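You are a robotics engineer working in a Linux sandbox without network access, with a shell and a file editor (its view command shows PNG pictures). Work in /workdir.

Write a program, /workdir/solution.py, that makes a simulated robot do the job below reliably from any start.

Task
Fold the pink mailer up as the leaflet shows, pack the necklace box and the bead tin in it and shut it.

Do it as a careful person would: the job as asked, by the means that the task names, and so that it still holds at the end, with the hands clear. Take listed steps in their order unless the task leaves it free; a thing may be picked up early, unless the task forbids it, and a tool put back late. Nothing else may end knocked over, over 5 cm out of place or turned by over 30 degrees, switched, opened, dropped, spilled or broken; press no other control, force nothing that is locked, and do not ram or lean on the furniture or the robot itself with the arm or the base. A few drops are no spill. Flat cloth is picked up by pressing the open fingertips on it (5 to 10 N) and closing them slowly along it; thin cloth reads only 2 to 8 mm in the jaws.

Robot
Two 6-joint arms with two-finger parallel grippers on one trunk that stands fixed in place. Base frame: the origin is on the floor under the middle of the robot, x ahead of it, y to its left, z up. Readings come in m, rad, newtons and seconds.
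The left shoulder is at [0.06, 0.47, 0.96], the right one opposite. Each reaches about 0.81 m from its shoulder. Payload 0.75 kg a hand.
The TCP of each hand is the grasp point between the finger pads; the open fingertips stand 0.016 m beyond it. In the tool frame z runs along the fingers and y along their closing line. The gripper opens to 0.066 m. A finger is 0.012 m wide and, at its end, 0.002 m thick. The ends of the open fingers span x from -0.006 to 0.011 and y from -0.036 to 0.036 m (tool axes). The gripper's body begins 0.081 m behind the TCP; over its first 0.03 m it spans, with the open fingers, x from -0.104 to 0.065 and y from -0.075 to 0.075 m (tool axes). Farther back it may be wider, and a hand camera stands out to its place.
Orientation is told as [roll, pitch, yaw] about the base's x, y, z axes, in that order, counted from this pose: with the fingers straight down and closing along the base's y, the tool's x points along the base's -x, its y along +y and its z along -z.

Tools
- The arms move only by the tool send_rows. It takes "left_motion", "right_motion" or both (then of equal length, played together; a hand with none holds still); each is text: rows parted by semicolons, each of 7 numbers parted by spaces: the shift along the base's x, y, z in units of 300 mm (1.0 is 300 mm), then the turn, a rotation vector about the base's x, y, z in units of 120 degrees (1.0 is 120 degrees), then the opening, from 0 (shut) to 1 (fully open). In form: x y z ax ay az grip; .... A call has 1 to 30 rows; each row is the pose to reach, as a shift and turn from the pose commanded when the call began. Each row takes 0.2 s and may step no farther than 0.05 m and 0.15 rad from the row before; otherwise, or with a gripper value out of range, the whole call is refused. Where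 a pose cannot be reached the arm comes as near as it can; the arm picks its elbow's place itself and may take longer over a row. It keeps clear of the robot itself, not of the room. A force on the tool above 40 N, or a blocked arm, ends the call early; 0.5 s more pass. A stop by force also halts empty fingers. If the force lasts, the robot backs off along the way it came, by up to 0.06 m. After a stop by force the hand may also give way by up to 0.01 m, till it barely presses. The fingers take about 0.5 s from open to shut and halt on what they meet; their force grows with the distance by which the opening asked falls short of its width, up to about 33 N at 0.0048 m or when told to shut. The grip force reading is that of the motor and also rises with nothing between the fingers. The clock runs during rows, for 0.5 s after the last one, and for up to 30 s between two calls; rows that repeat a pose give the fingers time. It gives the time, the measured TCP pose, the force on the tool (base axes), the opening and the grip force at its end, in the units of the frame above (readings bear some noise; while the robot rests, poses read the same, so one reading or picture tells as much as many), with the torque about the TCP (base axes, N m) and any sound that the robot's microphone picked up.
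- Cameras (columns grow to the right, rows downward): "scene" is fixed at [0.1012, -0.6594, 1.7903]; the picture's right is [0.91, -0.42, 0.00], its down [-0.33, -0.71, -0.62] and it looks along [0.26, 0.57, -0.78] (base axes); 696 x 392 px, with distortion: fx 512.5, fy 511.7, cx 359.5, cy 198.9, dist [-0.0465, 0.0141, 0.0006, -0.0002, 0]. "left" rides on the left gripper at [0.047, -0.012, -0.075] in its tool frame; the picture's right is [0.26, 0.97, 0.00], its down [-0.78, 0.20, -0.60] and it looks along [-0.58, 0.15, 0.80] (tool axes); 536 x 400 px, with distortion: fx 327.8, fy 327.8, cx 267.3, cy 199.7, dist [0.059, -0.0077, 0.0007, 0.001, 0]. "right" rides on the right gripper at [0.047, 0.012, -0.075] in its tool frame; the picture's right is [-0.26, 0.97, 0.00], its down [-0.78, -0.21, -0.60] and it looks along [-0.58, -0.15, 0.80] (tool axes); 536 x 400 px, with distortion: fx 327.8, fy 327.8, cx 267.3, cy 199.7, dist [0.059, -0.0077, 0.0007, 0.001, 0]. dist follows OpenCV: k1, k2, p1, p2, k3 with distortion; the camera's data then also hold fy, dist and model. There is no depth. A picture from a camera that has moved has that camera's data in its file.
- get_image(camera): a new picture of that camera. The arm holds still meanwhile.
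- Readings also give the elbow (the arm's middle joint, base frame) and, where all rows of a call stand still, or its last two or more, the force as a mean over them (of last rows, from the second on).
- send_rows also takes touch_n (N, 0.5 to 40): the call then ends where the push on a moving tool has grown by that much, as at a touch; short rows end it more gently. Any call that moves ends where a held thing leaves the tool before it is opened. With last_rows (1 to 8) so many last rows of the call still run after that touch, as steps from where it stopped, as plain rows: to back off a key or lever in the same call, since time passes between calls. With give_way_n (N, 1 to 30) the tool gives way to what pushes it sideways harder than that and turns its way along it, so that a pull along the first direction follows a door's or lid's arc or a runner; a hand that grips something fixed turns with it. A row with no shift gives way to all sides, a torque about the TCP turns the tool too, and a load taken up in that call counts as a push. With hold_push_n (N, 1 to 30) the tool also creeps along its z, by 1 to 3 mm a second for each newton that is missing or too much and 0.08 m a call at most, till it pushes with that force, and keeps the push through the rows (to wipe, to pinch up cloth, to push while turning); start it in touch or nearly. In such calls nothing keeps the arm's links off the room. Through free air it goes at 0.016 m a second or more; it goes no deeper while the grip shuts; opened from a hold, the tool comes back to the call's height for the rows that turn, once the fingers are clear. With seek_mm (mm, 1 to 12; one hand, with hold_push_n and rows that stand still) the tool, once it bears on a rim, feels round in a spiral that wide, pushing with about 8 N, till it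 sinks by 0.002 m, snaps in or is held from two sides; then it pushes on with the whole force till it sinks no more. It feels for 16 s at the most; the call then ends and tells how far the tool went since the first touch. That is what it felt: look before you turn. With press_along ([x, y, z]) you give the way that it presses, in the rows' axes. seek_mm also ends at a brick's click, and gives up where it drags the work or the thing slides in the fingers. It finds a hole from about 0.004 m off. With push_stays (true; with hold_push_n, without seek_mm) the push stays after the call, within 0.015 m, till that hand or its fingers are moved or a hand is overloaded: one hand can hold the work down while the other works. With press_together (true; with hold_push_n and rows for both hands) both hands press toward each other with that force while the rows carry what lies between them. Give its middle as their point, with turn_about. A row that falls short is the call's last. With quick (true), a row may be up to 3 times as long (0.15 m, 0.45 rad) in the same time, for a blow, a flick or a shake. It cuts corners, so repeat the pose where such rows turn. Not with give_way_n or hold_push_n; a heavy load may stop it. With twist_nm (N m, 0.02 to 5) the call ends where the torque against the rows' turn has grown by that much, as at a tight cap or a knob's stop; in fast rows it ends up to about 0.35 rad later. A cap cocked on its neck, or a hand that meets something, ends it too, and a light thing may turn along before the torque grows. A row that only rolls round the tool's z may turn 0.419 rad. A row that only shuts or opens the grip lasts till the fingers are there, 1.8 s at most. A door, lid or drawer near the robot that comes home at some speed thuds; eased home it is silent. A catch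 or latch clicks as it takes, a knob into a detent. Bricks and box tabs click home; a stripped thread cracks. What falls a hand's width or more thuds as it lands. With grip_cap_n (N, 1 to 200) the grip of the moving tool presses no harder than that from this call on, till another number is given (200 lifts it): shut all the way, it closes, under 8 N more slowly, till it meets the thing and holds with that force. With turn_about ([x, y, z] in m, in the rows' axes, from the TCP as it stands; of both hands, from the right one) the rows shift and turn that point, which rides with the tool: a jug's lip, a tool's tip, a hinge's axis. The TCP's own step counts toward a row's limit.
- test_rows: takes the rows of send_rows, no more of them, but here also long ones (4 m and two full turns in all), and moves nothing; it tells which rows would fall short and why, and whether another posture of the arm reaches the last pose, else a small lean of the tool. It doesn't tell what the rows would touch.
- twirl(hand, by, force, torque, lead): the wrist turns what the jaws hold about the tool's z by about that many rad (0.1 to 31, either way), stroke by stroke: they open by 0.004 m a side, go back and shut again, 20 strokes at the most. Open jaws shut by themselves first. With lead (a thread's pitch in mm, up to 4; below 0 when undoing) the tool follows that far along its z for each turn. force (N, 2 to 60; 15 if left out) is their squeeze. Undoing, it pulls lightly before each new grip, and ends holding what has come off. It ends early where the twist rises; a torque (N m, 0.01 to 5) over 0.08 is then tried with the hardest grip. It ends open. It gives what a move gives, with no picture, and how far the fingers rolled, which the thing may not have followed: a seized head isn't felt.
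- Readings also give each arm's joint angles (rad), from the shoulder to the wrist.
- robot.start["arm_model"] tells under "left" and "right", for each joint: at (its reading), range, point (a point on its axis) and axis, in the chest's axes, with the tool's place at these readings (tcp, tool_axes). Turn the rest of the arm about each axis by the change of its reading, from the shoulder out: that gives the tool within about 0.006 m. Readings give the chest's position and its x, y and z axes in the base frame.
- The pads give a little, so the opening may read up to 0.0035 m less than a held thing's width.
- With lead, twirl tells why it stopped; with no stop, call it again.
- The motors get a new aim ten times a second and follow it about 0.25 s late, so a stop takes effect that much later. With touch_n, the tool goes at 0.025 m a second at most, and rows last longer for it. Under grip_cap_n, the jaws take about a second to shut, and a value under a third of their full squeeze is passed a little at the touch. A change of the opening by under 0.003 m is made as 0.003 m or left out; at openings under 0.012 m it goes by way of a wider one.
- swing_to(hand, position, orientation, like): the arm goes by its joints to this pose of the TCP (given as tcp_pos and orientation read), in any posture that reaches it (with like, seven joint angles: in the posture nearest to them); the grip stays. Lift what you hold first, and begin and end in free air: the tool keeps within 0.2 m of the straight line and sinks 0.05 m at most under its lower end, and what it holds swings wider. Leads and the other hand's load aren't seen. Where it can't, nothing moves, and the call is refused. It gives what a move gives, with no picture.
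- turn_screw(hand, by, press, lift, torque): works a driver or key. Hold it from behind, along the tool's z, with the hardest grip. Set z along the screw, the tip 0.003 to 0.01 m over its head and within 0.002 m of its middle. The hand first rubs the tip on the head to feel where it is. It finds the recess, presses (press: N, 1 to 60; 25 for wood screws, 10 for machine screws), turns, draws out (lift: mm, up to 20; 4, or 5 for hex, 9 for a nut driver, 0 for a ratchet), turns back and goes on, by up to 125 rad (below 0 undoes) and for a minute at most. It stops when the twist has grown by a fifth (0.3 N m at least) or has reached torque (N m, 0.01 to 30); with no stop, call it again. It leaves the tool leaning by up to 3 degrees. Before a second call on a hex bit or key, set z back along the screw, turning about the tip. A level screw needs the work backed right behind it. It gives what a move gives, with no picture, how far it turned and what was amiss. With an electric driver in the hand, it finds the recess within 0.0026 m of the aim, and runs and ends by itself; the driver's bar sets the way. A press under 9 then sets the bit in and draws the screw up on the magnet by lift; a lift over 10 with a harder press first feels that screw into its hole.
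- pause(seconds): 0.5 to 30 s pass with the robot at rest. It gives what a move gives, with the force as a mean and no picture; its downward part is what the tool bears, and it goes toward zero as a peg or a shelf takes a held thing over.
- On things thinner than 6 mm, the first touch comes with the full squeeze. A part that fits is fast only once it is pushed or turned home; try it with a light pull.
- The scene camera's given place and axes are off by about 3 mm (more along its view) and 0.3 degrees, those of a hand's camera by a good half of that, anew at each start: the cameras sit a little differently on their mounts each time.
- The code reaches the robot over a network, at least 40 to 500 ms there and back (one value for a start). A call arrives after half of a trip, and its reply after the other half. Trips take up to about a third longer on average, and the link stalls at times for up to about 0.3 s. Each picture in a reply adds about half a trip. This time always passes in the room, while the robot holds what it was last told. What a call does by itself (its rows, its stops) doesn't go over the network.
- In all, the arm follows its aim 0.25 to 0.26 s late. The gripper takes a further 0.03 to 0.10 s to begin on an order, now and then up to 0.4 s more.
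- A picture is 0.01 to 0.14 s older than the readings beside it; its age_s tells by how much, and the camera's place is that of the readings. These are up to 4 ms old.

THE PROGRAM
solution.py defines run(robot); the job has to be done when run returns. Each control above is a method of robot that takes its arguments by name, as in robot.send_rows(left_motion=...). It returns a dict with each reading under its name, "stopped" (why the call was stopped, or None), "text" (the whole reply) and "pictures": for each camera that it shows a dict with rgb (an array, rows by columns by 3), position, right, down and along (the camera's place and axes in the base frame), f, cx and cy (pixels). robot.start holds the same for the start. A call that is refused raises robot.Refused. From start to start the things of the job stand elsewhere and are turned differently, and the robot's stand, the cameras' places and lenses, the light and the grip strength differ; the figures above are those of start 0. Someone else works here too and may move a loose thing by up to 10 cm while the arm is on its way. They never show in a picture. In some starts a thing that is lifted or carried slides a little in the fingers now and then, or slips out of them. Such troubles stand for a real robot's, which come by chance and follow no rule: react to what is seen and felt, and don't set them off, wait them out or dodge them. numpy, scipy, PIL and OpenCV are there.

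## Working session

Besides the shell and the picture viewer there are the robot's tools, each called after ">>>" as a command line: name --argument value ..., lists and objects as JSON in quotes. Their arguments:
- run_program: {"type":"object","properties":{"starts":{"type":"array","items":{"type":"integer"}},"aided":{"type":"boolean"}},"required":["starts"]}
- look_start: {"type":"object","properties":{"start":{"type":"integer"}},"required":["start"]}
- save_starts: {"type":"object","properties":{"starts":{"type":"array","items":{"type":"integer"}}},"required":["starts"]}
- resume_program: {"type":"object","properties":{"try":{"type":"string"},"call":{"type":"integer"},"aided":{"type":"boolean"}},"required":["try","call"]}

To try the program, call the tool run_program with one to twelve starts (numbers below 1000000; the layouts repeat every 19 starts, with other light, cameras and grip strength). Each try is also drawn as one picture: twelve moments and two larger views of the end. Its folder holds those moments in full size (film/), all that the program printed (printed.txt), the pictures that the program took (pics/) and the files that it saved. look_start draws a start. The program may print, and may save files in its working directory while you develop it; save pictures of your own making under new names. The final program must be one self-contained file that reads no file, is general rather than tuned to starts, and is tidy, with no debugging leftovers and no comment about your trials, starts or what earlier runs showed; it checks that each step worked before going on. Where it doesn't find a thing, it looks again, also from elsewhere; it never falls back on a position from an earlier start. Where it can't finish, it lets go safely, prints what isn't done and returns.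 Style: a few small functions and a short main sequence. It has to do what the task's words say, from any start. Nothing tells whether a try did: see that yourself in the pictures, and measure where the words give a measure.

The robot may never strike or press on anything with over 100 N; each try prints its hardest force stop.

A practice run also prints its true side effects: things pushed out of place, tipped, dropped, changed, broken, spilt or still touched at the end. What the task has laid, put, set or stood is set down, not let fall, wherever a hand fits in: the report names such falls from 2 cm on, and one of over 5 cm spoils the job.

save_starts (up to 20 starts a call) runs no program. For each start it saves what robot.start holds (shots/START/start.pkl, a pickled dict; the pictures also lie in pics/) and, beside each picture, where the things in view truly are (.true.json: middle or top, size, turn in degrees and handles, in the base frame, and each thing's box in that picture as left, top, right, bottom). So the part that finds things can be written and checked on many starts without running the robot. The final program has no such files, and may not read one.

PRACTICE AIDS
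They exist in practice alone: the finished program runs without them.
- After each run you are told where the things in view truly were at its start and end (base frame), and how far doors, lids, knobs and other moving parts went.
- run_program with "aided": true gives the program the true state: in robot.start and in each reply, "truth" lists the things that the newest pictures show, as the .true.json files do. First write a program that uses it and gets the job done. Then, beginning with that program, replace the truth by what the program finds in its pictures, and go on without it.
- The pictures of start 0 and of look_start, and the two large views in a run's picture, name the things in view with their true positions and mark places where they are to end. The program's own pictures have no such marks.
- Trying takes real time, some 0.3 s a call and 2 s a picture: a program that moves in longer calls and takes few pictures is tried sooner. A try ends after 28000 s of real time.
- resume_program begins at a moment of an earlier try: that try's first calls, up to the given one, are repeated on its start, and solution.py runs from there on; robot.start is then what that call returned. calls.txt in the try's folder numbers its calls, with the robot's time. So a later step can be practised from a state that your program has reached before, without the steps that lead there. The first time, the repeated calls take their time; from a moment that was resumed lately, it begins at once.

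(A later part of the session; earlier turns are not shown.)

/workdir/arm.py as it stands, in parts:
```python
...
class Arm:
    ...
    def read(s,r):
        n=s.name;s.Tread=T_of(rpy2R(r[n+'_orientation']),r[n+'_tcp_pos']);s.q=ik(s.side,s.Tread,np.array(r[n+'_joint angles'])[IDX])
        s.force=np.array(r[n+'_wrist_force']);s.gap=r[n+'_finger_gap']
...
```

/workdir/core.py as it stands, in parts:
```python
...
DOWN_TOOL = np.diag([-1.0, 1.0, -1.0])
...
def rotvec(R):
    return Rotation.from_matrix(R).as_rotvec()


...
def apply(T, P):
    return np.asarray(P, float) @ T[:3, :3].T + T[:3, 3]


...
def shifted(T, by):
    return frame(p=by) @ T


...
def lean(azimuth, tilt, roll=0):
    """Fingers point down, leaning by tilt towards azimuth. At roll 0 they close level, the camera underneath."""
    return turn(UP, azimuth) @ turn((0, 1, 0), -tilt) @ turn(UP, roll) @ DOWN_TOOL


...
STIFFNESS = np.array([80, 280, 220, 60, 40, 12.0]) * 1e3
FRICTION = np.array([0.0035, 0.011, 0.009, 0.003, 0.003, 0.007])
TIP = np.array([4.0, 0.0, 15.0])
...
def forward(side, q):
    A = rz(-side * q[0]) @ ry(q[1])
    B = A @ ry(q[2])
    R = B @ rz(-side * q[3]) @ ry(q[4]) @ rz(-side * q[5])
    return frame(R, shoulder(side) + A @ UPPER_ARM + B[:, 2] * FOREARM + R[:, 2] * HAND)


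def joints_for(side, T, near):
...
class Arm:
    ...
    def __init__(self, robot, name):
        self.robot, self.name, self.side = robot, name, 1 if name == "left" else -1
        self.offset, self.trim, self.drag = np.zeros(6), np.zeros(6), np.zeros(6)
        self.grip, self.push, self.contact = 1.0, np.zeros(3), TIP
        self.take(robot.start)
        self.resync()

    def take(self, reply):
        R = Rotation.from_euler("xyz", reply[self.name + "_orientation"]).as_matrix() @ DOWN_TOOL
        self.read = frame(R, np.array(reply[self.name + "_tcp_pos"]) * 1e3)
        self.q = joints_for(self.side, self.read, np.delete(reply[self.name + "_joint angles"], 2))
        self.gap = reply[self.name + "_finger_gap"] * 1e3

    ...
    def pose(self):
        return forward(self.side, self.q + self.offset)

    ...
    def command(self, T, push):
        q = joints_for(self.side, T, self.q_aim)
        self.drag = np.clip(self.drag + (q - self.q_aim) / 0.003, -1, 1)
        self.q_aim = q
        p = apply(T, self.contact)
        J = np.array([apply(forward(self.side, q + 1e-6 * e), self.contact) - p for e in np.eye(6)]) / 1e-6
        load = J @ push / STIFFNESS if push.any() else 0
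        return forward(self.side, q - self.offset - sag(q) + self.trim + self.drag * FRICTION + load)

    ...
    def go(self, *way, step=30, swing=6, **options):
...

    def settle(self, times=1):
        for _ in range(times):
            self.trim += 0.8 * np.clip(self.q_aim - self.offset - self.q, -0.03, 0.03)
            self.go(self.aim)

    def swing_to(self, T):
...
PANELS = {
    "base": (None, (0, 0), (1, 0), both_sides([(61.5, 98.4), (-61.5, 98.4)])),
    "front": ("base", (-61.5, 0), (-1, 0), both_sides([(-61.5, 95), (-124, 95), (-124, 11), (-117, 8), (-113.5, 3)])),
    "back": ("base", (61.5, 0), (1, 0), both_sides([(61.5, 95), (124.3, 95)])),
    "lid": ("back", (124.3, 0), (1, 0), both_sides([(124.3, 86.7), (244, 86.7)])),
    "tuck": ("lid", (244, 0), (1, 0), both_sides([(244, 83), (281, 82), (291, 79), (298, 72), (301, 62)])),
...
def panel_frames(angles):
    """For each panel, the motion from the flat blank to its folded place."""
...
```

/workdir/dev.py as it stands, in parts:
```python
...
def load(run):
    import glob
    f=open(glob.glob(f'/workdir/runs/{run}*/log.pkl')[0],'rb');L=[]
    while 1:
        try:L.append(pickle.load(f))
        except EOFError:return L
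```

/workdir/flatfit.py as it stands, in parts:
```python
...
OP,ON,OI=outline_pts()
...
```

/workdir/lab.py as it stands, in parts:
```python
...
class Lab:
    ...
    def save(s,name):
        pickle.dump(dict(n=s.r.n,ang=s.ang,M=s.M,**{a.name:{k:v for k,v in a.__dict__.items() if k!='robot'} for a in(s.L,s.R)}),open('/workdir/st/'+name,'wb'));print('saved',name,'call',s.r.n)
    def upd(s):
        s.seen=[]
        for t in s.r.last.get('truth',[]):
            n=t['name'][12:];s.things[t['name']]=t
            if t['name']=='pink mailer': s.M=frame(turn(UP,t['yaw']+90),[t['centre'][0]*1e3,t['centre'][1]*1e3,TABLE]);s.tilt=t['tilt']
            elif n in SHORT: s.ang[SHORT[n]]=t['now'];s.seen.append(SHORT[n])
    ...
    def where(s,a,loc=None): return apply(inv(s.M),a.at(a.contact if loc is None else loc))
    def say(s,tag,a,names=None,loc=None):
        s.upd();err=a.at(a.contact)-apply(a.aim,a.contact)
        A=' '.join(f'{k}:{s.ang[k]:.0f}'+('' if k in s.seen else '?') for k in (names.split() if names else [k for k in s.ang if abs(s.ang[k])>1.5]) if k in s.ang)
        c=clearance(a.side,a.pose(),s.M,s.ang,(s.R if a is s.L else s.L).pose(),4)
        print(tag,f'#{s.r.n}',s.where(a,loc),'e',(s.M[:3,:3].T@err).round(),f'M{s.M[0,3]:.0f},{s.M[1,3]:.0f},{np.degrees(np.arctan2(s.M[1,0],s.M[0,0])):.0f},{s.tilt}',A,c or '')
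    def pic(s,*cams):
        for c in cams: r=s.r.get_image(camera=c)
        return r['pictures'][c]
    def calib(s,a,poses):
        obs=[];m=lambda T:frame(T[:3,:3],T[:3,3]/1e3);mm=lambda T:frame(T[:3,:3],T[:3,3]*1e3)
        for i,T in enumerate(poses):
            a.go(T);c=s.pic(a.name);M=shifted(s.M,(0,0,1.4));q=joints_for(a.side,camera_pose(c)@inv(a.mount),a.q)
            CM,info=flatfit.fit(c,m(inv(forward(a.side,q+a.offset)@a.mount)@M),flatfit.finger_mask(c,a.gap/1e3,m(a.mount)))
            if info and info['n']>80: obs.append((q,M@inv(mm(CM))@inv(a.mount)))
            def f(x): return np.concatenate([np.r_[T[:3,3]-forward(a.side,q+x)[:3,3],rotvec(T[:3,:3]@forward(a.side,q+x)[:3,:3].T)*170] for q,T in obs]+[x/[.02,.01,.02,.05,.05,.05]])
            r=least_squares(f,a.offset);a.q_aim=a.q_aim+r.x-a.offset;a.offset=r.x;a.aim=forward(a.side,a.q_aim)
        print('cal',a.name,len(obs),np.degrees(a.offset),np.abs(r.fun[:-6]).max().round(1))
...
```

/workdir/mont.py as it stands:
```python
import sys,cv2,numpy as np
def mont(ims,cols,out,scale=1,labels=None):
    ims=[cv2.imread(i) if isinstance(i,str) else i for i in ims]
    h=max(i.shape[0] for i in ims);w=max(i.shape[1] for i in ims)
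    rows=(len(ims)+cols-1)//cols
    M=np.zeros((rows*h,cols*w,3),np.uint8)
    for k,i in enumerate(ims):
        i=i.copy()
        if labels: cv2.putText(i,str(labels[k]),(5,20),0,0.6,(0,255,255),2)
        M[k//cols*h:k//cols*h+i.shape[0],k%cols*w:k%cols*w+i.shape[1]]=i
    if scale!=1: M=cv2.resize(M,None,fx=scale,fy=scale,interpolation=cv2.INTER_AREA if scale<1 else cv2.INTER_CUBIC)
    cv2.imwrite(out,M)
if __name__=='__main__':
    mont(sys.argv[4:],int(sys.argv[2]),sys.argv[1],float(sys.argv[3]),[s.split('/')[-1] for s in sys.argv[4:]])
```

```bash
cd /workdir && python3 -c "
import pickle,numpy as np,glob
np.set_printoptions(precision=0,suppress=True,linewidth=200)
o=pickle.load(open(sorted(glob.glob('runs/*/id.pkl'))[-1],'rb'))
for l,r in zip(o['left'],o['right']): print('%4.0f'%(l[0]*1e3),' '.join('%4.0f'%x for x in l[7:13]*1e3),'|',' '.join('%4.0f'%x for x in r[7:13]*1e3),'|',' '.join('%4.0f'%x for x in l[13:]))
"
```

```text
   0   -4  -36    3   18    9  -10 |   -3  -22  -16    9   38   -3 |    0   -1    3
   5   -9  -31    9   17    8  -16 |   -8  -17  -10   11   32   -6 |   -0    1    0
  10  -13  -26   13   18    9  -17 |  -12  -13   -6   11   31  -14 |   -4    2   -2
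  15  -13  -22   18   17    5  -19 |  -17   -7   -5   13   33  -21 |   -3    2   -4
  20  -11  -18   19   13    6  -12 |  -15   -3   -3   13   34  -12 |   -1    1   -5
  25  -12  -16   17   20    9  -19 |  -16   -0   -5    9   34   -9 |   -2    2   -5
  30  -11  -15   16   18   11   -9 |  -12    0   -5    7   31   -8 |    1    0   -6
  35  -10  -14   15   19    9   -9 |  -12    1   -5    7   29   -5 |    0    0   -5
  40  -11  -14   14   10    9   -5 |  -15    2   -5    8   32  -11 |   -0    1   -7
  36   -8  -19    9   16   12   -7 |  -10   -4   -9   19   31  -16 |    2   -1   -4
  32   -4  -23    5   23   13  -15 |   -8   -7  -10   22   30  -22 |    3   -3   -3
  28   -5  -27    3   22   12  -18 |   -7  -12  -15   14   36  -18 |    6   -2   -0
  24   -4  -31    3   26   11  -21 |   -7  -15  -13   16   30  -17 |    0   -1    2
  20   -3  -33   -2   18   17  -16 |   -8  -19  -11   10   35  -15 |    0   -0    4
  16   -3  -35    1   23   13  -14 |   -9  -18  -17   18   40  -19 |    2   -1    4
  12   -4  -38    5   26    9  -18 |   -6  -20  -16   11   37   -8 |    2   -1    3
   8   -7  -37    3   23   15  -20 |   -7  -20  -16    9   40  -14 |    0   -1    3
   4   -3  -38    5   24    8  -24 |   -9  -18  -16   12   39  -18 |    3   -0    2
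   0   -3  -40    5   23   11  -16 |   -8  -22  -15   22   36  -21 |    2   -1    4
  -4   -2  -38    6   28    9  -25 |   -7  -21  -15   23   37  -24 |   -0   -1    2
  -8   -4  -37    6   19   17  -19 |   -6  -20  -16   17   35  -15 |   -3   -0    3
 -12   -3  -36    5   30    9  -23 |   -7  -21  -14   17   33  -19 |    2   -2    4
 -16   -6  -35    5   24   17  -22 |   -8  -23  -14   11   35  -11 |   -4   -0    3
 -20   -6  -38    4   24   14  -20 |   -5  -20  -15    9   35  -10 |    2   -2    2
 -24   -3  -36    4   24   11  -23 |   -9  -21  -13   19   36  -19 |    2   -2    3
 -28   -3  -37    2   29   11  -25 |   -9  -24  -14   13   38  -13 |    1   -1    5
 -32   -4  -37    8   30    8  -29 |   -6  -24  -14   12   39  -10 |    2   -2    3
 -36   -6  -37    6   30    9  -25 |   -6  -24  -13   14   36  -20 |    2   -1    3
 -40   -2  -38    4   27   14  -21 |   -5  -26  -11   12   34  -16 |    0   -1    3
 -36   -8  -33    7   19   12  -18 |   -9  -20   -8   11   32  -14 |   -1    0    1
 -32  -11  -29   11   15    8  -16 |  -13  -16   -6    5   38  -14 |    1    1   -2
 -28  -15  -26   15   23   11  -26 |  -17  -13   -5   14   37  -20 |   -4    2   -3
 -24  -13  -22   13   11   13  -11 |  -16   -9   -8   14   37  -15 |   -4    3   -4
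 -20  -12  -19   16   16    5  -15 |  -15   -6   -4    9   33  -13 |    0    2   -7
 -16  -15  -15   15   14   10  -16 |  -16   -1   -4   18   36  -22 |   -2    1   -5
 -12  -15  -18   19   16    8  -18 |  -15   -1   -5   13   35  -12 |   -0    2   -7
  -8  -13  -17   19   12    9  -15 |  -15    0   -8    9   36  -13 |   -1    1   -6
  -4  -10  -17   15   11   10   -8 |  -14   -2   -5    3   34   -8 |    0    1   -7
  -0  -13  -15   16   22   11  -19 |  -15    1   -6    6   34  -13 |   -1    1   -7
   4  -12  -16   14   11   12   -7 |  -14   -1   -5    9   34  -17 |   -2    2   -6
   8  -14  -16   17   21   15  -20 |  -15   -1   -3    9   31  -16 |   -0   -0   -7
  12  -15  -17   18   21    6  -24 |  -15   -0   -3   10   30  -16 |   -1    0   -7
  16  -11  -16   17   12    4  -11 |  -17    1   -8   12   39  -16 |   -2    2   -6
  20  -15  -15   18   22    6  -16 |  -16    0   -9   13   35  -15 |   -0    1   -6
  20  -15  -16   16   20    7  -16 |  -15   -1   -8   15   33  -16 |    1    0   -6
  20  -14  -16   16   22    6  -17 |  -15   -2   -8   14   34  -16 |    1    1   -5
 -40   -7  -37    3   27   16  -21 |   -6  -24  -11   19   32  -18 |    2   -1    4
 -40   -7  -35    3   23   17  -20 |   -7  -24  -10   19   31  -19 |    1   -2    3
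  40  -15  -14   13   11   13  -15 |  -18    2   -5   19   37  -21 |   -0    0   -6
  40  -15  -15   12   17   12  -17 |  -17    2   -9   17   39  -20 |   -0    1   -5
   0   -5  -35    0   24   10  -21 |  -12  -21  -16   21   41  -25 |    2   -2    3
   0   -5  -34    0   20   11  -18 |  -11  -21  -15   16   40  -21 |    2   -0    3
 100  -14  -12   16   14   10  -20 |  -15    3   -1   13   26  -18 |   -1    1   -6
 100  -13  -13   12   10   13  -12 |  -13    2   -4    8   28  -13 |    0    0   -6
-100   -7  -42    3   19   15  -11 |  -12  -24   -8   22   36  -29 |    2   -1    4
-100   -8  -41    5   19   13  -13 |  -12  -24   -6   20   35  -30 |    2   -1    4
```

```bash
cd /workdir && cat > t.py <<'E'
from lab import *
L=dev.load('014')
np.set_printoptions(precision=4)
for n,kw,r in L[-14:]:
    q=np.delete(r['left_joint angles'],2);T=forward(1,q);R=Rotation.from_euler("xyz", r["left_orientation"]).as_matrix() @ DOWN_TOOL
    print(q,np.array(r['left_tcp_pos']),np.array(r['left_orientation']),(T[:3,3]-np.array(r['left_tcp_pos'])*1e3).round(1),(rotvec(T[:3,:3]@R.T)*1e3).round(0))
print(L[-1][2]['text'])
E
python3 t.py
```

```text
[ 0.304  0.33   2.086  0.714  0.709 -0.213] [0.3975 0.2755 0.8214] [-0.463  0.01   0.03 ] [-0.7 -0.5 -0. ] [-1.  2. -2.]
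[ 0.304  0.328  2.082  0.726  0.714 -0.213] [0.3983 0.2732 0.8242] [-0.475  0.012  0.037] [-0.2 -0.3 -0.4] [ 1.  2. -2.]
[ 0.304  0.326  2.08   0.726  0.714 -0.213] [0.3987 0.2729 0.8247] [-0.475  0.011  0.035] [ 0.4 -0.3  0.4] [-1. -1. -0.]
[ 0.305  0.326  2.08   0.726  0.714 -0.213] [0.3988 0.2724 0.825 ] [-0.476  0.009  0.035] [ 0.1 -0.2  0.1] [ 0.  1. -1.]
[ 0.251  0.365  2.128  0.672  0.663 -0.278] [0.3923 0.3057 0.7964] [-0.405  0.009  0.009] [-0.3  0.1 -0.1] [ 0.  1. -0.]
[ 0.251  0.367  2.129  0.67   0.661 -0.279] [0.3919 0.3062 0.7958] [-0.403  0.011  0.007] [-0.3  0.1 -0.6] [ 0. -0.  0.]
[ 0.323  0.309  2.058  0.737  0.74  -0.192] [0.4007 0.2603 0.8384] [-0.501  0.007  0.029] [ 0.1  0.1 -0.4] [-0.  1.  1.]
[ 0.325  0.307  2.056  0.738  0.742 -0.192] [0.4015 0.2598 0.8391] [-0.505  0.005  0.032] [-0.5 -0.6  0.3] [ 1.  1. -4.]
[ 0.293  0.326  2.084  0.707  0.698 -0.237] [0.4017 0.2796 0.8222] [-0.459 -0.014  0.018] [0.5 0.1 0.6] [ 0. -1. -1.]
[ 0.293  0.326  2.086  0.707  0.698 -0.237] [0.4014 0.2799 0.8218] [-0.457 -0.012  0.018] [ 0.  -0.   0.5] [-1. -1. -1.]
[ 0.344  0.291  2.04   0.756  0.759 -0.173] [0.4014 0.2473 0.851 ] [-0.531  0.003  0.029] [0.2 0.1 0.2] [1. 2. 1.]
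[ 0.346  0.29   2.037  0.756  0.761 -0.171] [0.4021 0.2467 0.8523] [-0.531  0.004  0.031] [-0.1 -0.5  0.1] [-1. -0. -3.]
[ 0.23   0.38   2.147  0.644  0.642 -0.29 ] [0.3879 0.319  0.7858] [-0.375  0.016  0.005] [ 0.1  0.4 -0.3] [ 0. -0. -1.]
[ 0.23   0.38   2.149  0.644  0.641 -0.29 ] [0.3876 0.3195 0.785 ] [-0.374  0.016  0.005] [-0.2  0.2  0.1] [-0.  1. -0.]
time: 125.3
left_tcp_pos: [0.3876, 0.3195, 0.785]
left_orientation: [-0.374, 0.016, 0.005]
left_wrist_force: [2.5, -1.1, 3.9]
left_mean force: [1.96, -1.86, 3.58]
left_ft_torque: [-0.07, 0.15, 0.12]
left_finger_gap: 0.066
left_gripper_force: 0.2
left_joint angles: [0.23, 0.38, 0.0, 2.149, 0.644, 0.641, -0.29]
left_elbow: [0.222, 0.432, 1.2159]
right_tcp_pos: [0.3275, -0.1643, 0.7993]
right_orientation: [0.002, -0.353, 1.618]
right_wrist_force: [0.7, 0.2, 2.7]
right_mean force: [0.51, 0.5, 2.95]
right_ft_torque: [0.03, 0.1, 0.04]
right_finger_gap: 0.066
right_gripper_force: 0.0
right_joint angles: [0.719, 0.38, 0.0, 2.059, 0.55, 0.546, -1.353]
right_elbow: [0.1859, -0.3598, 1.216]
left joints allow a turn about the tool's z of: [2.618, -3.316]
right joints allow a turn about the tool's z of: [4.363, -1.571]
chest position: [-0.0001, -0.0001, 0.96]
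chest axes: [[1.0, 0.0, 0.0], [0.0, 1.0, 0.0], [0.0, 0.0, 1.0]]
```

```bash
cd /workdir && python3 - <<'E'
s=open('core.py').read()
s=s.replace("FRICTION = np.array([0.0035, 0.011, 0.009, 0.003, 0.003, 0.007])","FRICTION = np.array([0.0045, 0.011, 0.006, 0.003, 0.002, 0.004])")
s=s.replace("""        self.offset, self.trim, self.drag = np.zeros(6), np.zeros(6), np.zeros(6)
""","""        self.offset, self.drag = np.zeros(6), np.zeros(6)
        self.lag = np.stack([np.zeros(6), FRICTION], 1)  # per joint: steady droop, friction
        self.lag_cov = np.array([np.diag([0.005, 0.3 * f]) ** 2 for f in FRICTION])
""")
s=s.replace("self.drag + (q - self.q_aim) / 0.003","self.drag + (q - self.q_aim) / 0.0015")
s=s.replace("self.trim + self.drag * FRICTION + load","self.lag[:, 0] + self.drag * self.lag[:, 1] + load")
s=s.replace("""    def settle(self, times=1):
        for _ in range(times):
            self.trim += 0.8 * np.clip(self.q_aim - self.offset - self.q, -0.03, 0.03)
            self.go(self.aim)
""","""    def learn_lag(self):
        miss = np.clip(self.q_aim - self.offset - self.q, -0.02, 0.02)
        for j in np.flatnonzero(np.abs(self.drag) == 1):
            h, P = np.array([1.0, self.drag[j]]), self.lag_cov[j] + np.diag([0.002 ** 2, 0.0003 ** 2])
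            gain = P @ h / (h @ P @ h + 0.0015 ** 2)
            self.lag[j] += gain * miss[j]
            self.lag_cov[j] = P - np.outer(gain, h @ P)

    def reach(self, *way, within=1.2, **options):
        \"\"\"Goes through free air, then corrects until the contact point is where it should be.\"\"\"
        self.go(*way, **options)
        for _ in range(3):
            self.learn_lag()
            if np.linalg.norm(self.at(self.contact) - apply(self.aim, self.contact)) < within:
                break
            self.q_aim = self.q + self.offset
            self.go(self.aim)
""")
s=s.replace("""        self.q = joints_for(self.side, self.read, np.delete(reply[self.name + "_joint angles"], 2))
""","""        q = np.delete(reply[self.name + "_joint angles"], 2)
        self.q = (q + joints_for(self.side, self.read, q)) / 2
""")
open('core.py','w').write(s)
s=open('lab.py').read()
s=s.replace("a.go(T);c=s.pic(a.name);","(a.reach if i else a.swing_to)(T);c=s.pic(a.name);")
open('lab.py','w').write(s)
E
cat > solution.py <<'E'
import sys;sys.path.insert(0,'/workdir')
from lab import *
def hold(e,a,p,R,F=10):
    a.contact=TIP;a.go((e.pose((*p,50),R),.8,(0,0,0)));a.reach(e.pose((*p,10),R))
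    a.go((e.pose((*p,3),R),None,(0,0,-F)),step=3);e.say('hold',a)
def pry(e,a,panel,uv,tilt,flip,top,zc=0):
    _,h,d,_=PANELS[panel];d=np.array([*d,0.]);az=np.degrees(np.arctan2(-d[1],-d[0]));O=lean(az,tilt,90*flip);a.contact=loc=np.array((4,33*flip,15.))
    P=lambda s,z:e.pose(np.r_[uv,z]+d*s,O,loc);w=-e.M[:3,:3]@d
    a.reach((P(12,25),1,(0,0,0)));e.say('a',a,panel);a.reach(P(6,6),step=6);e.say('b',a,panel)
    a.go(P(6,-4),step=3);e.say('down',a,panel)
    z0=e.where(a)[2];zc+=z0
    for x in(0,-6): a.go(P(x,z0-2),step=2);e.say(('push',x),a,panel)
    for t in top:
        Fr=panel_frames({panel:t})[panel];a.go(e.pose(apply(Fr,np.r_[uv,zc]-6*d),O,loc),step=4);e.say(t,a,panel+' '+PANELS[panel][0])
    a.go((shifted(a.aim,-w*20),1,(0,0,0)),step=5);e.say('off',a,panel)
def run(robot):
    e=Lab(robot);L,R=e.L,e.R
    e.calib(R,[e.pose((0,-200,170),lean(60,10)),e.pose((20,-120,120),lean(75,25)),e.pose((0,-170,110),lean(90,20))])
    e.calib(L,[e.pose((0,190,170),lean(-60,10)),e.pose((0,200,110),lean(-90,20)),e.pose((0,170,130),lean(-20,10))])
    e.pic('scene');e.save('b0')
    hold(e,R,(20,-20),lean(80,35))
    pry(e,L,'bearL',(85,152),25,1,(10,25));e.pic('scene');e.save('b1');print(L.lag.T*1e3)
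    if e.ang['bearL']<5: return
    def at(t,tilt): return e.pose(apply(panel_frames({'bearL':t})['bearL'],(85,140,0)),lean(-90,tilt,90),L.contact)
    L.reach(e.pose((85,162,3),lean(-90,45,90),L.contact),step=5);L.go(at(3,45),step=4)
    t0=5
    for t in(30,45,60,90,120,150):
        L.go(*[at(x,45) for x in np.linspace(t0,t,6)],step=6);L.go(L.aim);e.upd();a=e.ang['bearL'];b=e.ang['back']
        t0=t*.35;L.go(*[at(x,45) for x in np.linspace(t,t0,6)],step=6);e.upd();a2=e.ang['bearL'];e.r.pause(seconds=5);e.upd()
        print(t,'bent',a,'back',b,'rest',a2,e.ang['bearL'],'finger at',t0,'bearL' in e.seen)
    e.pic('scene')
E
```

```text
(no output)
```

>>> run_program --starts '[10]' --aided true

```text
start 10: the program ran to its end; ended at 46 s after 33 calls; force stops 0; side effects: order box is still touched; picture: runs/015_start10/film.png
truly, at the start (base frame, m): pink mailer middle [0.315, 0.112, 0.741], turned -89.0 degrees; necklace box middle [0.33, -0.316, 0.758], turned 129.0 degrees; pink mailer inside top [0.319, 0.112, 0.743], turned -89.0 degrees; bead tin middle [0.415, -0.257, 0.757], turned -55.0 degrees; pink mailer front wall middle [0.222, 0.11, 0.741], turned to 0.0 degrees (shut 90.0, open 0.0); pink mailer right outer wall middle [0.317, -0.018, 0.741], turned to 0.0 degrees (shut 90.0, open 0.0); pink mailer right front ear middle [0.226, -0.012, 0.741], turned to -0.0 degrees (shut 90.0, open 0.0); pink mailer right wall top middle [0.318, -0.052, 0.741], turned to 0.0 degrees (shut 90.0, open 0.0); pink mailer right inner wall middle [0.319, -0.087, 0.741], turned to 0.0 degrees (shut 90.0, open 0.0); pink mailer back wall middle [0.408, 0.114, 0.741], turned to -0.0 degrees (shut 90.0, open 0.0); pink mailer right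 back ear middle [0.409, -0.008, 0.741], turned to 0.0 degrees (shut 90.0, open 0.0); blue bead board middle [0.362, -0.294, 0.744], turned 125.0 degrees; pink mailer left front ear middle [0.22, 0.233, 0.741], turned to -0.0 degrees (shut 90.0, open 0.0); pink mailer left outer wall middle [0.312, 0.242, 0.741], turned to 0.0 degrees (shut 90.0, open 0.0); pink mailer left back ear middle [0.404, 0.237, 0.741], turned to 0.0 degrees (shut 90.0, open 0.0); pink mailer left wall top middle [0.311, 0.277, 0.741], turned to 0.0 degrees (shut 90.0, open 0.0)
truly, at the end (base frame, m): pink mailer middle [0.316, 0.116, 0.741], turned -89.0 degrees; necklace box middle [0.33, -0.316, 0.758], turned 129.0 degrees; pink mailer inside top [0.32, 0.116, 0.743], turned -89.0 degrees; bead tin middle [0.415, -0.257, 0.757], turned -55.0 degrees; pink mailer left back ear middle [0.406, 0.24, 0.742], turned to 0.0 degrees (shut 90.0, open 0.0); pink mailer back wall middle [0.41, 0.117, 0.742], turned to 0.0 degrees (shut 90.0, open 0.0); pink mailer left outer wall middle [0.314, 0.246, 0.741], turned to 0.0 degrees (shut 90.0, open 0.0); pink mailer left wall top middle [0.313, 0.281, 0.742], turned to 0.0 degrees (shut 90.0, open 0.0); pink mailer right outer wall middle [0.319, -0.014, 0.742], turned to 0.0 degrees (shut 90.0, open 0.0); pink mailer front wall middle [0.224, 0.114, 0.742], turned to 0.0 degrees (shut 90.0, open 0.0); pink mailer left lid wing middle [0.5, 0.23, 0.742], turned to 0.0 degrees (shut 90.0, open 0.0); pink mailer left inner wall middle [0.313, 0.315, 0.742], turned to 0.0 degrees (shut 90.0, open 0.0); pink mailer right back ear middle [0.41, -0.005, 0.742], turned to 0.0 degrees (shut 90.0, open 0.0); pink mailer right wall top middle [0.319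, -0.049, 0.742], turned to -0.0 degrees (shut 90.0, open 0.0); pink mailer right front ear middle [0.227, -0.008, 0.742], turned to 0.0 degrees (shut 90.0, open 0.0); pink mailer lid middle [0.501, 0.119, 0.742], turned to -0.0 degrees (shut 90.0, open 0.0)
truly, parts that move: pink mailer front wall turns from 90 (shut) to 0 (open) degrees: 0 at the start, 0 to 0 on the way, 0 at the end; pink mailer right outer wall turns from 90 (shut) to 0 (open) degrees: 0 at the start, 0 to 0 on the way, 0 at the end; pink mailer right front ear turns from 90 (shut) to 0 (open) degrees: -0 at the start, -0 to -0 on the way, 0 at the end; pink mailer right wall top turns from 90 (shut) to 0 (open) degrees: 0 at the start, 0 to 0 on the way, -0 at the end; pink mailer right inner wall turns from 90 (shut) to 0 (open) degrees: 0 at the start, 0 to 0 on the way, -0 at the end; pink mailer back wall turns from 90 (shut) to 0 (open) degrees: -0 at the start, -0 to -0 on the way, 0 at the end; pink mailer right back ear turns from 90 (shut) to 0 (open) degrees: 0 at the start, 0 to 0 on the way, 0 at the end; pink mailer left front ear turns from 90 (shut) to 0 (open) degrees: -0 at the start, -0 to -0 on the way, -0 at the end
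cal right 3 [-1.1  0.1 -0.4  2.2  1.4  2.8] 1.2
cal left 3 [-1.6  0.5 -0.1  2.8  0.5  3.7] 1.8
saved b0 call 17
hold #23 [ 17.8 -21.7   4.4] e [-1.  1.  1.] M316,115,1,0  
a #25 [ 85.1 163.6  24.7] e [ 0. -0. -0.] M316,115,1,0 bearL:0 
b #26 [ 84.5 158.9   6. ] e [-0.  1.  0.] M316,115,1,0 bearL:0 
down #27 [ 85.2 157.8  -2. ] e [ 0. -0.  2.] M316,115,1,0 bearL:0 
('push', 0) #28 [ 85.8 156.6  -1.6] e [1. 6. 2.] M316,116,1,0 bearL:0 
('push', -6) #29 [ 85.9 156.5  -1.7] e [ 1. 10.  2.] M316,116,1,0 bearL:0 
10 #30 [ 87.6 154.6   4.3] e [ 3.  9. -3.] M316,116,1,0 bearL:6 back:0 
25 #31 [ 84.6 142.5  19. ] e [-0. -0. -1.] M316,116,1,0 bearL:0 back:0 
off #32 [ 83.5 162.9  19.5] e [-1.  0. -0.] M316,116,1,0 bearL:0 
saved b1 call 33
[[ 1.5 -1.9  0.8  0.5 -2.1 -1.6]
 [ 5.  10.3  8.3  4.1  1.6  5.5]]
```

```bash
cd /workdir && cat > solution.py <<'E'
import sys;sys.path.insert(0,'/workdir')
from lab import *
def hold(e,a,p,R,F=10):
    a.contact=TIP;a.go((e.pose((*p,50),R),.8,(0,0,0)));a.reach(e.pose((*p,10),R))
    a.go((e.pose((*p,3),R),None,(0,0,-F)),step=3);e.say('hold',a)
def pry(e,a,panel,uv,tilt,flip,lift=8,pre=4):
    _,h,d,_=PANELS[panel];d=np.array([*d,0.]);az=np.degrees(np.arctan2(-d[1],-d[0]));O=lean(az,tilt,90*flip);a.contact=loc=np.array((4,33*flip,15.))
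    P=lambda s,z:e.pose(np.r_[uv,z]+d*s,O,loc);w=-e.M[:3,:3]@d
    a.reach((P(12,25),1,(0,0,0)),P(7,6))
    a.go(P(7,-4),step=3);z0=e.where(a)[2]
    a.go(P(-pre,z0-1.5),step=4);e.say('push',a,panel)
    a.go(P(-pre,z0+1),P(-pre,z0+lift),step=1.5);e.say('lift',a,panel)
    a.go(P(9,z0+lift),step=4);e.say('off',a,panel)
    a.go(P(9,z0+.7),P(-8,z0+.7),step=3);e.say('in',a,panel)
def run(robot):
    e=Lab(robot,'b0');L,R=e.L,e.R
    hold(e,R,(20,-20),lean(80,35))
    pry(e,L,'bearL',(85,152),38,1);e.pic('scene');e.save('b1')
    if e.ang['bearL']<2: return
    def at(t,tilt): return e.pose(apply(panel_frames({'bearL':t})['bearL'],(85,140,0)),lean(-90,tilt,90),L.contact)
    t0=5
    for t in(15,30,45,60,90,120,150):
        L.go(*[at(x,45) for x in np.linspace(t0,t,6)],step=6);e.upd();a=e.ang['bearL'];b=e.ang['back']
        t0=t*.3;L.go(*[at(x,45) for x in np.linspace(t,t0,6)],step=6);e.upd();a2=e.ang['bearL'];e.r.pause(seconds=5);e.upd()
        print(t,'bent',a,'back',b,'rest',a2,e.ang['bearL'],'finger at',t0,'bearL' in e.seen)
    e.pic('scene')
E
```

```text
(no output)
```

>>> resume_program --try "015_start10" --call 17 --aided true

```text
start 10: the program ran to its end; ended at 45 s after 14 calls; force stops 0; side effects: order box is still touched; order box left back ear is still touched; picture: runs/016_start10/film.png
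truly, at the start (base frame, m): pink mailer middle [0.315, 0.112, 0.741], turned -89.0 degrees; necklace box middle [0.33, -0.316, 0.758], turned 129.0 degrees; pink mailer inside top [0.319, 0.112, 0.743], turned -89.0 degrees; bead tin middle [0.415, -0.257, 0.757], turned -55.0 degrees; pink mailer front wall middle [0.222, 0.11, 0.741], turned to 0.0 degrees (shut 90.0, open 0.0); pink mailer right outer wall middle [0.317, -0.018, 0.741], turned to 0.0 degrees (shut 90.0, open 0.0); pink mailer right front ear middle [0.226, -0.012, 0.741], turned to -0.0 degrees (shut 90.0, open 0.0); pink mailer right wall top middle [0.318, -0.052, 0.741], turned to 0.0 degrees (shut 90.0, open 0.0); pink mailer right inner wall middle [0.319, -0.087, 0.741], turned to 0.0 degrees (shut 90.0, open 0.0); pink mailer back wall middle [0.408, 0.114, 0.741], turned to -0.0 degrees (shut 90.0, open 0.0); pink mailer right back ear middle [0.409, -0.008, 0.741], turned to 0.0 degrees (shut 90.0, open 0.0); blue bead board middle [0.362, -0.294, 0.744], turned 125.0 degrees; pink mailer left front ear middle [0.22, 0.233, 0.741], turned to -0.0 degrees (shut 90.0, open 0.0); pink mailer left outer wall middle [0.312, 0.242, 0.741], turned to 0.0 degrees (shut 90.0, open 0.0); pink mailer left back ear middle [0.404, 0.237, 0.741], turned to 0.0 degrees (shut 90.0, open 0.0); pink mailer left wall top middle [0.311, 0.277, 0.741], turned to 0.0 degrees (shut 90.0, open 0.0)
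truly, at the end (base frame, m): pink mailer middle [0.316, 0.116, 0.741], turned -89.0 degrees; necklace box middle [0.33, -0.316, 0.758], turned 129.0 degrees; pink mailer inside top [0.32, 0.116, 0.743], turned -89.0 degrees; bead tin middle [0.415, -0.257, 0.757], turned -55.0 degrees; pink mailer left back ear middle [0.405, 0.24, 0.742], turned to 0.2 degrees (shut 90.0, open 0.0); pink mailer back wall middle [0.409, 0.117, 0.741], turned to 0.0 degrees (shut 90.0, open 0.0); pink mailer left outer wall middle [0.314, 0.246, 0.742], turned to 0.0 degrees (shut 90.0, open 0.0); pink mailer left lid wing middle [0.499, 0.229, 0.742], turned to 0.0 degrees (shut 90.0, open 0.0); pink mailer left wall top middle [0.313, 0.28, 0.742], turned to -0.0 degrees (shut 90.0, open 0.0); pink mailer right outer wall middle [0.318, -0.014, 0.742], turned to 0.0 degrees (shut 90.0, open 0.0); pink mailer front wall middle [0.223, 0.114, 0.742], turned to 0.0 degrees (shut 90.0, open 0.0); pink mailer left inner wall middle [0.312, 0.315, 0.742], turned to -0.0 degrees (shut 90.0, open 0.0); pink mailer right back ear middle [0.41, -0.005, 0.742], turned to 0.0 degrees (shut 90.0, open 0.0); pink mailer right wall top middle [0.319, -0.049, 0.742], turned to -0.0 degrees (shut 90.0, open 0.0); pink mailer right front ear middle [0.226, -0.008, 0.742], turned to 0.0 degrees (shut 90.0, open 0.0); pink mailer lid middle [0.5, 0.119, 0.742], turned to 0.0 degrees (shut 90.0, open 0.0)
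truly, parts that move: pink mailer front wall turns from 90 (shut) to 0 (open) degrees: 0 at the start, 0 to 0 on the way, 0 at the end; pink mailer right outer wall turns from 90 (shut) to 0 (open) degrees: 0 at the start, 0 to 0 on the way, 0 at the end; pink mailer right front ear turns from 90 (shut) to 0 (open) degrees: -0 at the start, -0 to -0 on the way, 0 at the end; pink mailer right wall top turns from 90 (shut) to 0 (open) degrees: 0 at the start, 0 to 0 on the way, -0 at the end; pink mailer right inner wall turns from 90 (shut) to 0 (open) degrees: 0 at the start, 0 to 0 on the way, -0 at the end; pink mailer back wall turns from 90 (shut) to 0 (open) degrees: -0 at the start, -0 to -0 on the way, 0 at the end; pink mailer right back ear turns from 90 (shut) to 0 (open) degrees: 0 at the start, 0 to 0 on the way, 0 at the end; pink mailer left front ear turns from 90 (shut) to 0 (open) degrees: -0 at the start, -0 to -0 on the way, -0 at the end
hold #24 [ 19.3 -23.    4.8] e [-1.  0.  2.] M315,115,1,0  
push #27 [ 85.9 157.4  -1.9] e [1. 9. 1.] M315,115,1,0 bearL:0 
lift #28 [ 82.  149.4   4.8] e [-2.  1. -2.] M316,115,1,0 bearL:1 
off #29 [ 85.7 161.1   6.1] e [ 1.  0. -0.] M316,115,1,0 bearL:1 
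in #30 [ 89.2 155.4  -1.5] e [ 4. 12. -1.] M316,116,1,0 bearL:0 
saved b1 call 31
```

```bash
cd /workdir && cat > solution.py <<'E'
import sys;sys.path.insert(0,'/workdir')
from lab import *
def hold(e,a,p,R,F=10):
    a.contact=TIP;a.go((e.pose((*p,50),R),.8,(0,0,0)));a.reach(e.pose((*p,10),R))
    a.go(e.pose((*p,0),R),step=3);z=e.where(a)[2];a.go((e.pose((*p,z),R),None,(0,0,-F)),step=3);e.say('hold',a)
def pry(e,a,panel,uv,tilt,flip,lift=(2,4,7,10,14,18,22),pre=4):
    _,h,d,_=PANELS[panel];d=np.array([*d,0.]);az=np.degrees(np.arctan2(-d[1],-d[0]));O=lean(az,tilt,90*flip);a.contact=loc=np.array((4,33*flip,15.))
    P=lambda s,z:e.pose(np.r_[uv,z]+d*s,O,loc);w=-e.M[:3,:3]@d
    a.reach((P(12,25),1,(0,0,0)),P(7,6))
    a.go(P(7,-5),step=3);z0=e.where(a)[2];e.say('down',a,panel);e.pic(a.name)
    a.reach(P(7,z0+.8),within=.5)
    a.go(P(2,z0+.8),step=2);e.say('near',a,panel);e.pic(a.name)
    a.go(P(-pre,z0+.8),step=2);e.say('push',a,panel);e.pic(a.name)
    for z in lift: a.go(P(-pre-z*z/114,z0+z),step=2);e.say(z,a,panel);e.pic(a.name)
    a.go(P(9,z0+z),step=4);e.say('off',a,panel);e.pic('scene')
def run(robot):
    e=Lab(robot,'b0');L,R=e.L,e.R
    hold(e,R,(20,-20),lean(80,35))
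    pry(e,L,'bearL',(85,152),18,1);e.save('b1')
E
cat > crop.py <<'E'
import sys,glob,cv2
from mont import mont
d=sorted(glob.glob('/workdir/runs/*'))[-1];P=[p for p in sorted(glob.glob(d+'/pics/*_'+sys.argv[1]+'.png')) if '/000_' not in p]
x0,y0,x1,y1=map(int,sys.argv[2:6]);k=float(sys.argv[6])
mont([cv2.resize(cv2.imread(p)[y0:y1,x0:x1],None,fx=k,fy=k,interpolation=cv2.INTER_CUBIC) for p in P[-int(sys.argv[8]):]],int(sys.argv[7]),'/workdir/v/a.png',1,[p.split('/')[-1][:-4] for p in P[-int(sys.argv[8]):]])
E
```

```text
(no output)
```

>>> resume_program --try "015_start10" --call 17 --aided true

```text
start 10: the program ran to its end; ended at 65 s after 38 calls; force stops 0; side effects: order box is still touched; picture: runs/017_start10/film.png
truly, at the start (base frame, m): pink mailer middle [0.315, 0.112, 0.741], turned -89.0 degrees; necklace box middle [0.33, -0.316, 0.758], turned 129.0 degrees; pink mailer inside top [0.319, 0.112, 0.743], turned -89.0 degrees; bead tin middle [0.415, -0.257, 0.757], turned -55.0 degrees; pink mailer front wall middle [0.222, 0.11, 0.741], turned to 0.0 degrees (shut 90.0, open 0.0); pink mailer right outer wall middle [0.317, -0.018, 0.741], turned to 0.0 degrees (shut 90.0, open 0.0); pink mailer right front ear middle [0.226, -0.012, 0.741], turned to -0.0 degrees (shut 90.0, open 0.0); pink mailer right wall top middle [0.318, -0.052, 0.741], turned to 0.0 degrees (shut 90.0, open 0.0); pink mailer right inner wall middle [0.319, -0.087, 0.741], turned to 0.0 degrees (shut 90.0, open 0.0); pink mailer back wall middle [0.408, 0.114, 0.741], turned to -0.0 degrees (shut 90.0, open 0.0); pink mailer right back ear middle [0.409, -0.008, 0.741], turned to 0.0 degrees (shut 90.0, open 0.0); blue bead board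 middle [0.362, -0.294, 0.744], turned 125.0 degrees; pink mailer left front ear middle [0.22, 0.233, 0.741], turned to -0.0 degrees (shut 90.0, open 0.0); pink mailer left outer wall middle [0.312, 0.242, 0.741], turned to 0.0 degrees (shut 90.0, open 0.0); pink mailer left back ear middle [0.404, 0.237, 0.741], turned to 0.0 degrees (shut 90.0, open 0.0); pink mailer left wall top middle [0.311, 0.277, 0.741], turned to 0.0 degrees (shut 90.0, open 0.0)
truly, at the end (base frame, m): pink mailer middle [0.315, 0.112, 0.741], turned -90.0 degrees; necklace box middle [0.33, -0.316, 0.758], turned 129.0 degrees; pink mailer inside top [0.319, 0.112, 0.743], turned -90.0 degrees; bead tin middle [0.415, -0.257, 0.757], turned -55.0 degrees; pink mailer left back ear middle [0.407, 0.234, 0.744], turned to 4.2 degrees (shut 90.0, open 0.0); pink mailer back wall middle [0.408, 0.112, 0.741], turned to 0.0 degrees (shut 90.0, open 0.0); pink mailer left outer wall middle [0.315, 0.242, 0.742], turned to 0.0 degrees (shut 90.0, open 0.0); pink mailer left wall top middle [0.315, 0.277, 0.742], turned to -0.0 degrees (shut 90.0, open 0.0); pink mailer right outer wall middle [0.315, -0.018, 0.742], turned to 0.0 degrees (shut 90.0, open 0.0); pink mailer left lid wing middle [0.501, 0.222, 0.742], turned to 0.0 degrees (shut 90.0, open 0.0); pink mailer front wall middle [0.222, 0.112, 0.742], turned to 0.0 degrees (shut 90.0, open 0.0); pink mailer left inner wall middle [0.315, 0.311, 0.742], turned to -0.0 degrees (shut 90.0, open 0.0); pink mailer right back ear middle [0.406, -0.011, 0.742], turned to 0.0 degrees (shut 90.0, open 0.0); pink mailer right wall top middle [0.315, -0.053, 0.742], turned to -0.0 degrees (shut 90.0, open 0.0); pink mailer right front ear middle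 [0.223, -0.01, 0.742], turned to 0.0 degrees (shut 90.0, open 0.0); pink mailer lid middle [0.499, 0.112, 0.741], turned to -0.0 degrees (shut 90.0, open 0.0)
truly, parts that move: pink mailer front wall turns from 90 (shut) to 0 (open) degrees: 0 at the start, 0 to 0 on the way, 0 at the end; pink mailer right outer wall turns from 90 (shut) to 0 (open) degrees: 0 at the start, 0 to 0 on the way, 0 at the end; pink mailer right front ear turns from 90 (shut) to 0 (open) degrees: -0 at the start, -0 to -0 on the way, 0 at the end; pink mailer right wall top turns from 90 (shut) to 0 (open) degrees: 0 at the start, 0 to 0 on the way, -0 at the end; pink mailer right inner wall turns from 90 (shut) to 0 (open) degrees: 0 at the start, 0 to 0 on the way, -0 at the end; pink mailer back wall turns from 90 (shut) to 0 (open) degrees: -0 at the start, -0 to -0 on the way, 0 at the end; pink mailer right back ear turns from 90 (shut) to 0 (open) degrees: 0 at the start, 0 to 0 on the way, 0 at the end; pink mailer left front ear turns from 90 (shut) to 0 (open) degrees: -0 at the start, -0 to -0 on the way, -0 at the end
hold #25 [ 18.8 -23.2   4.6] e [-1. -1. -1.] M315,114,1,0  
down #30 [ 86.4 159.4  -2. ] e [ 0. -1.  3.] M314,113,1,0 bearL:0 
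near #36 [ 85.6 154.9  -1.9] e [ 1.  1. -1.] M314,113,1,0 bearL:-0 
push #38 [ 85.7 154.8  -1.8] e [ 1.  7. -1.] M314,113,1,0 bearL:0 
2 #40 [ 86.3 154.   -1.5] e [ 1.  6. -1.] M314,113,1,0 bearL:0 
4 #42 [ 86.9 153.8  -0.7] e [ 2.  6. -3.] M314,113,1,0 bearL:1 
7 #44 [ 87.1 153.5   3.4] e [ 2.  6. -2.] M314,113,1,0 bearL:5 
10 #46 [ 87.4 154.2   5.8] e [ 2.  6. -2.] M314,112,1,0 bearL:8 
14 #48 [ 85.  154.7  10.3] e [ 3.  7. -2.] M314,112,0,0 bearL:12 
18 #50 [ 85.7 153.2  12.8] e [ 2.  8. -3.] M315,112,0,0 bearL:14 
22 #52 [ 86.1 151.5  17.8] e [ 1.  8. -2.] M315,112,0,0 bearL:20 
off #54 [ 84.9 159.7  19.6] e [-0. -1. -0.] M315,112,0,0 bearL:4 
saved b1 call 55
```

```bash
cd /workdir && python3 crop.py left 330 100 500 260 2 5 10
```

```text
(no output)
```

View /workdir/v/a.png

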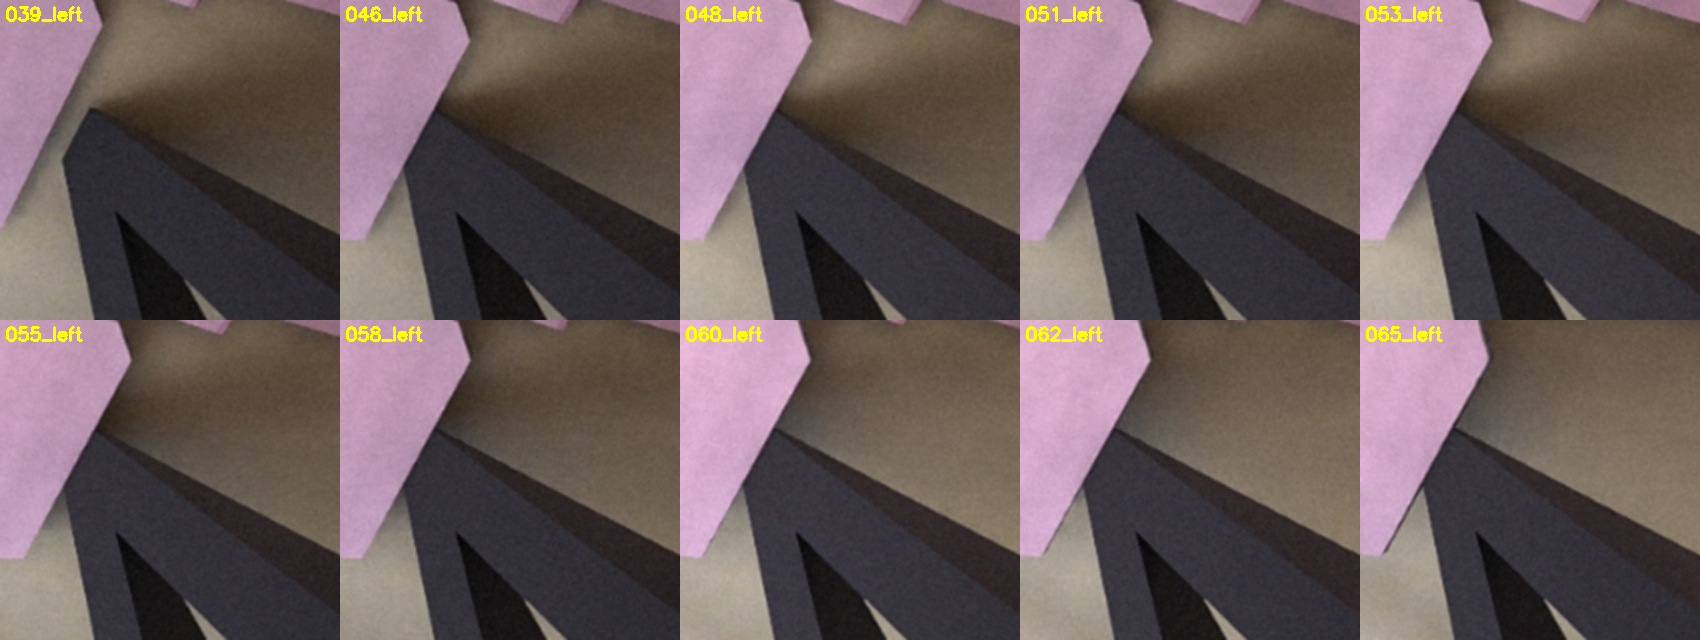

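```bash
cd /workdir && cp solution.py old/pry2.py && cat > solution.py <<'E'
import sys;sys.path.insert(0,'/workdir')
from lab import *
def run(robot):
    e=Lab(robot,'b1');L,R=e.L,e.R
    def at(t,tilt=45): return e.pose(apply(panel_frames({'bearL':t})['bearL'],(85,140,0)),lean(-90,tilt,90),L.contact)
    L.reach(e.pose((85,162,8),lean(-90,45,90),L.contact));L.go(e.pose((85,160,0),lean(-90,45,90),L.contact),at(1),step=4)
    t0=3
    for t in(25,40,60,90,110,130,150):
        L.go(*[at(x) for x in np.linspace(t0,t,6)],step=6);e.upd();a=e.ang['bearL'];b=e.ang['back']
        t0=t*.3;L.go(*[at(x) for x in np.linspace(t,t0,6)],step=6);e.upd();a2=e.ang['bearL'];e.r.pause(seconds=5);e.upd()
        print(t,'bent',a,'back',b,'rest',a2,e.ang['bearL'],'finger at',t0,'bearL' in e.seen,e.tilt)
    L.go(*[at(x) for x in np.linspace(t0,t,6)],step=6);e.upd();a=e.ang['bearL'];e.r.pause(seconds=20);L.go(*[at(x) for x in np.linspace(t,t0,6)],step=6);e.upd();print('held',a,e.ang['bearL'])
    e.pic('scene')
E
```

```text
(no output)
```

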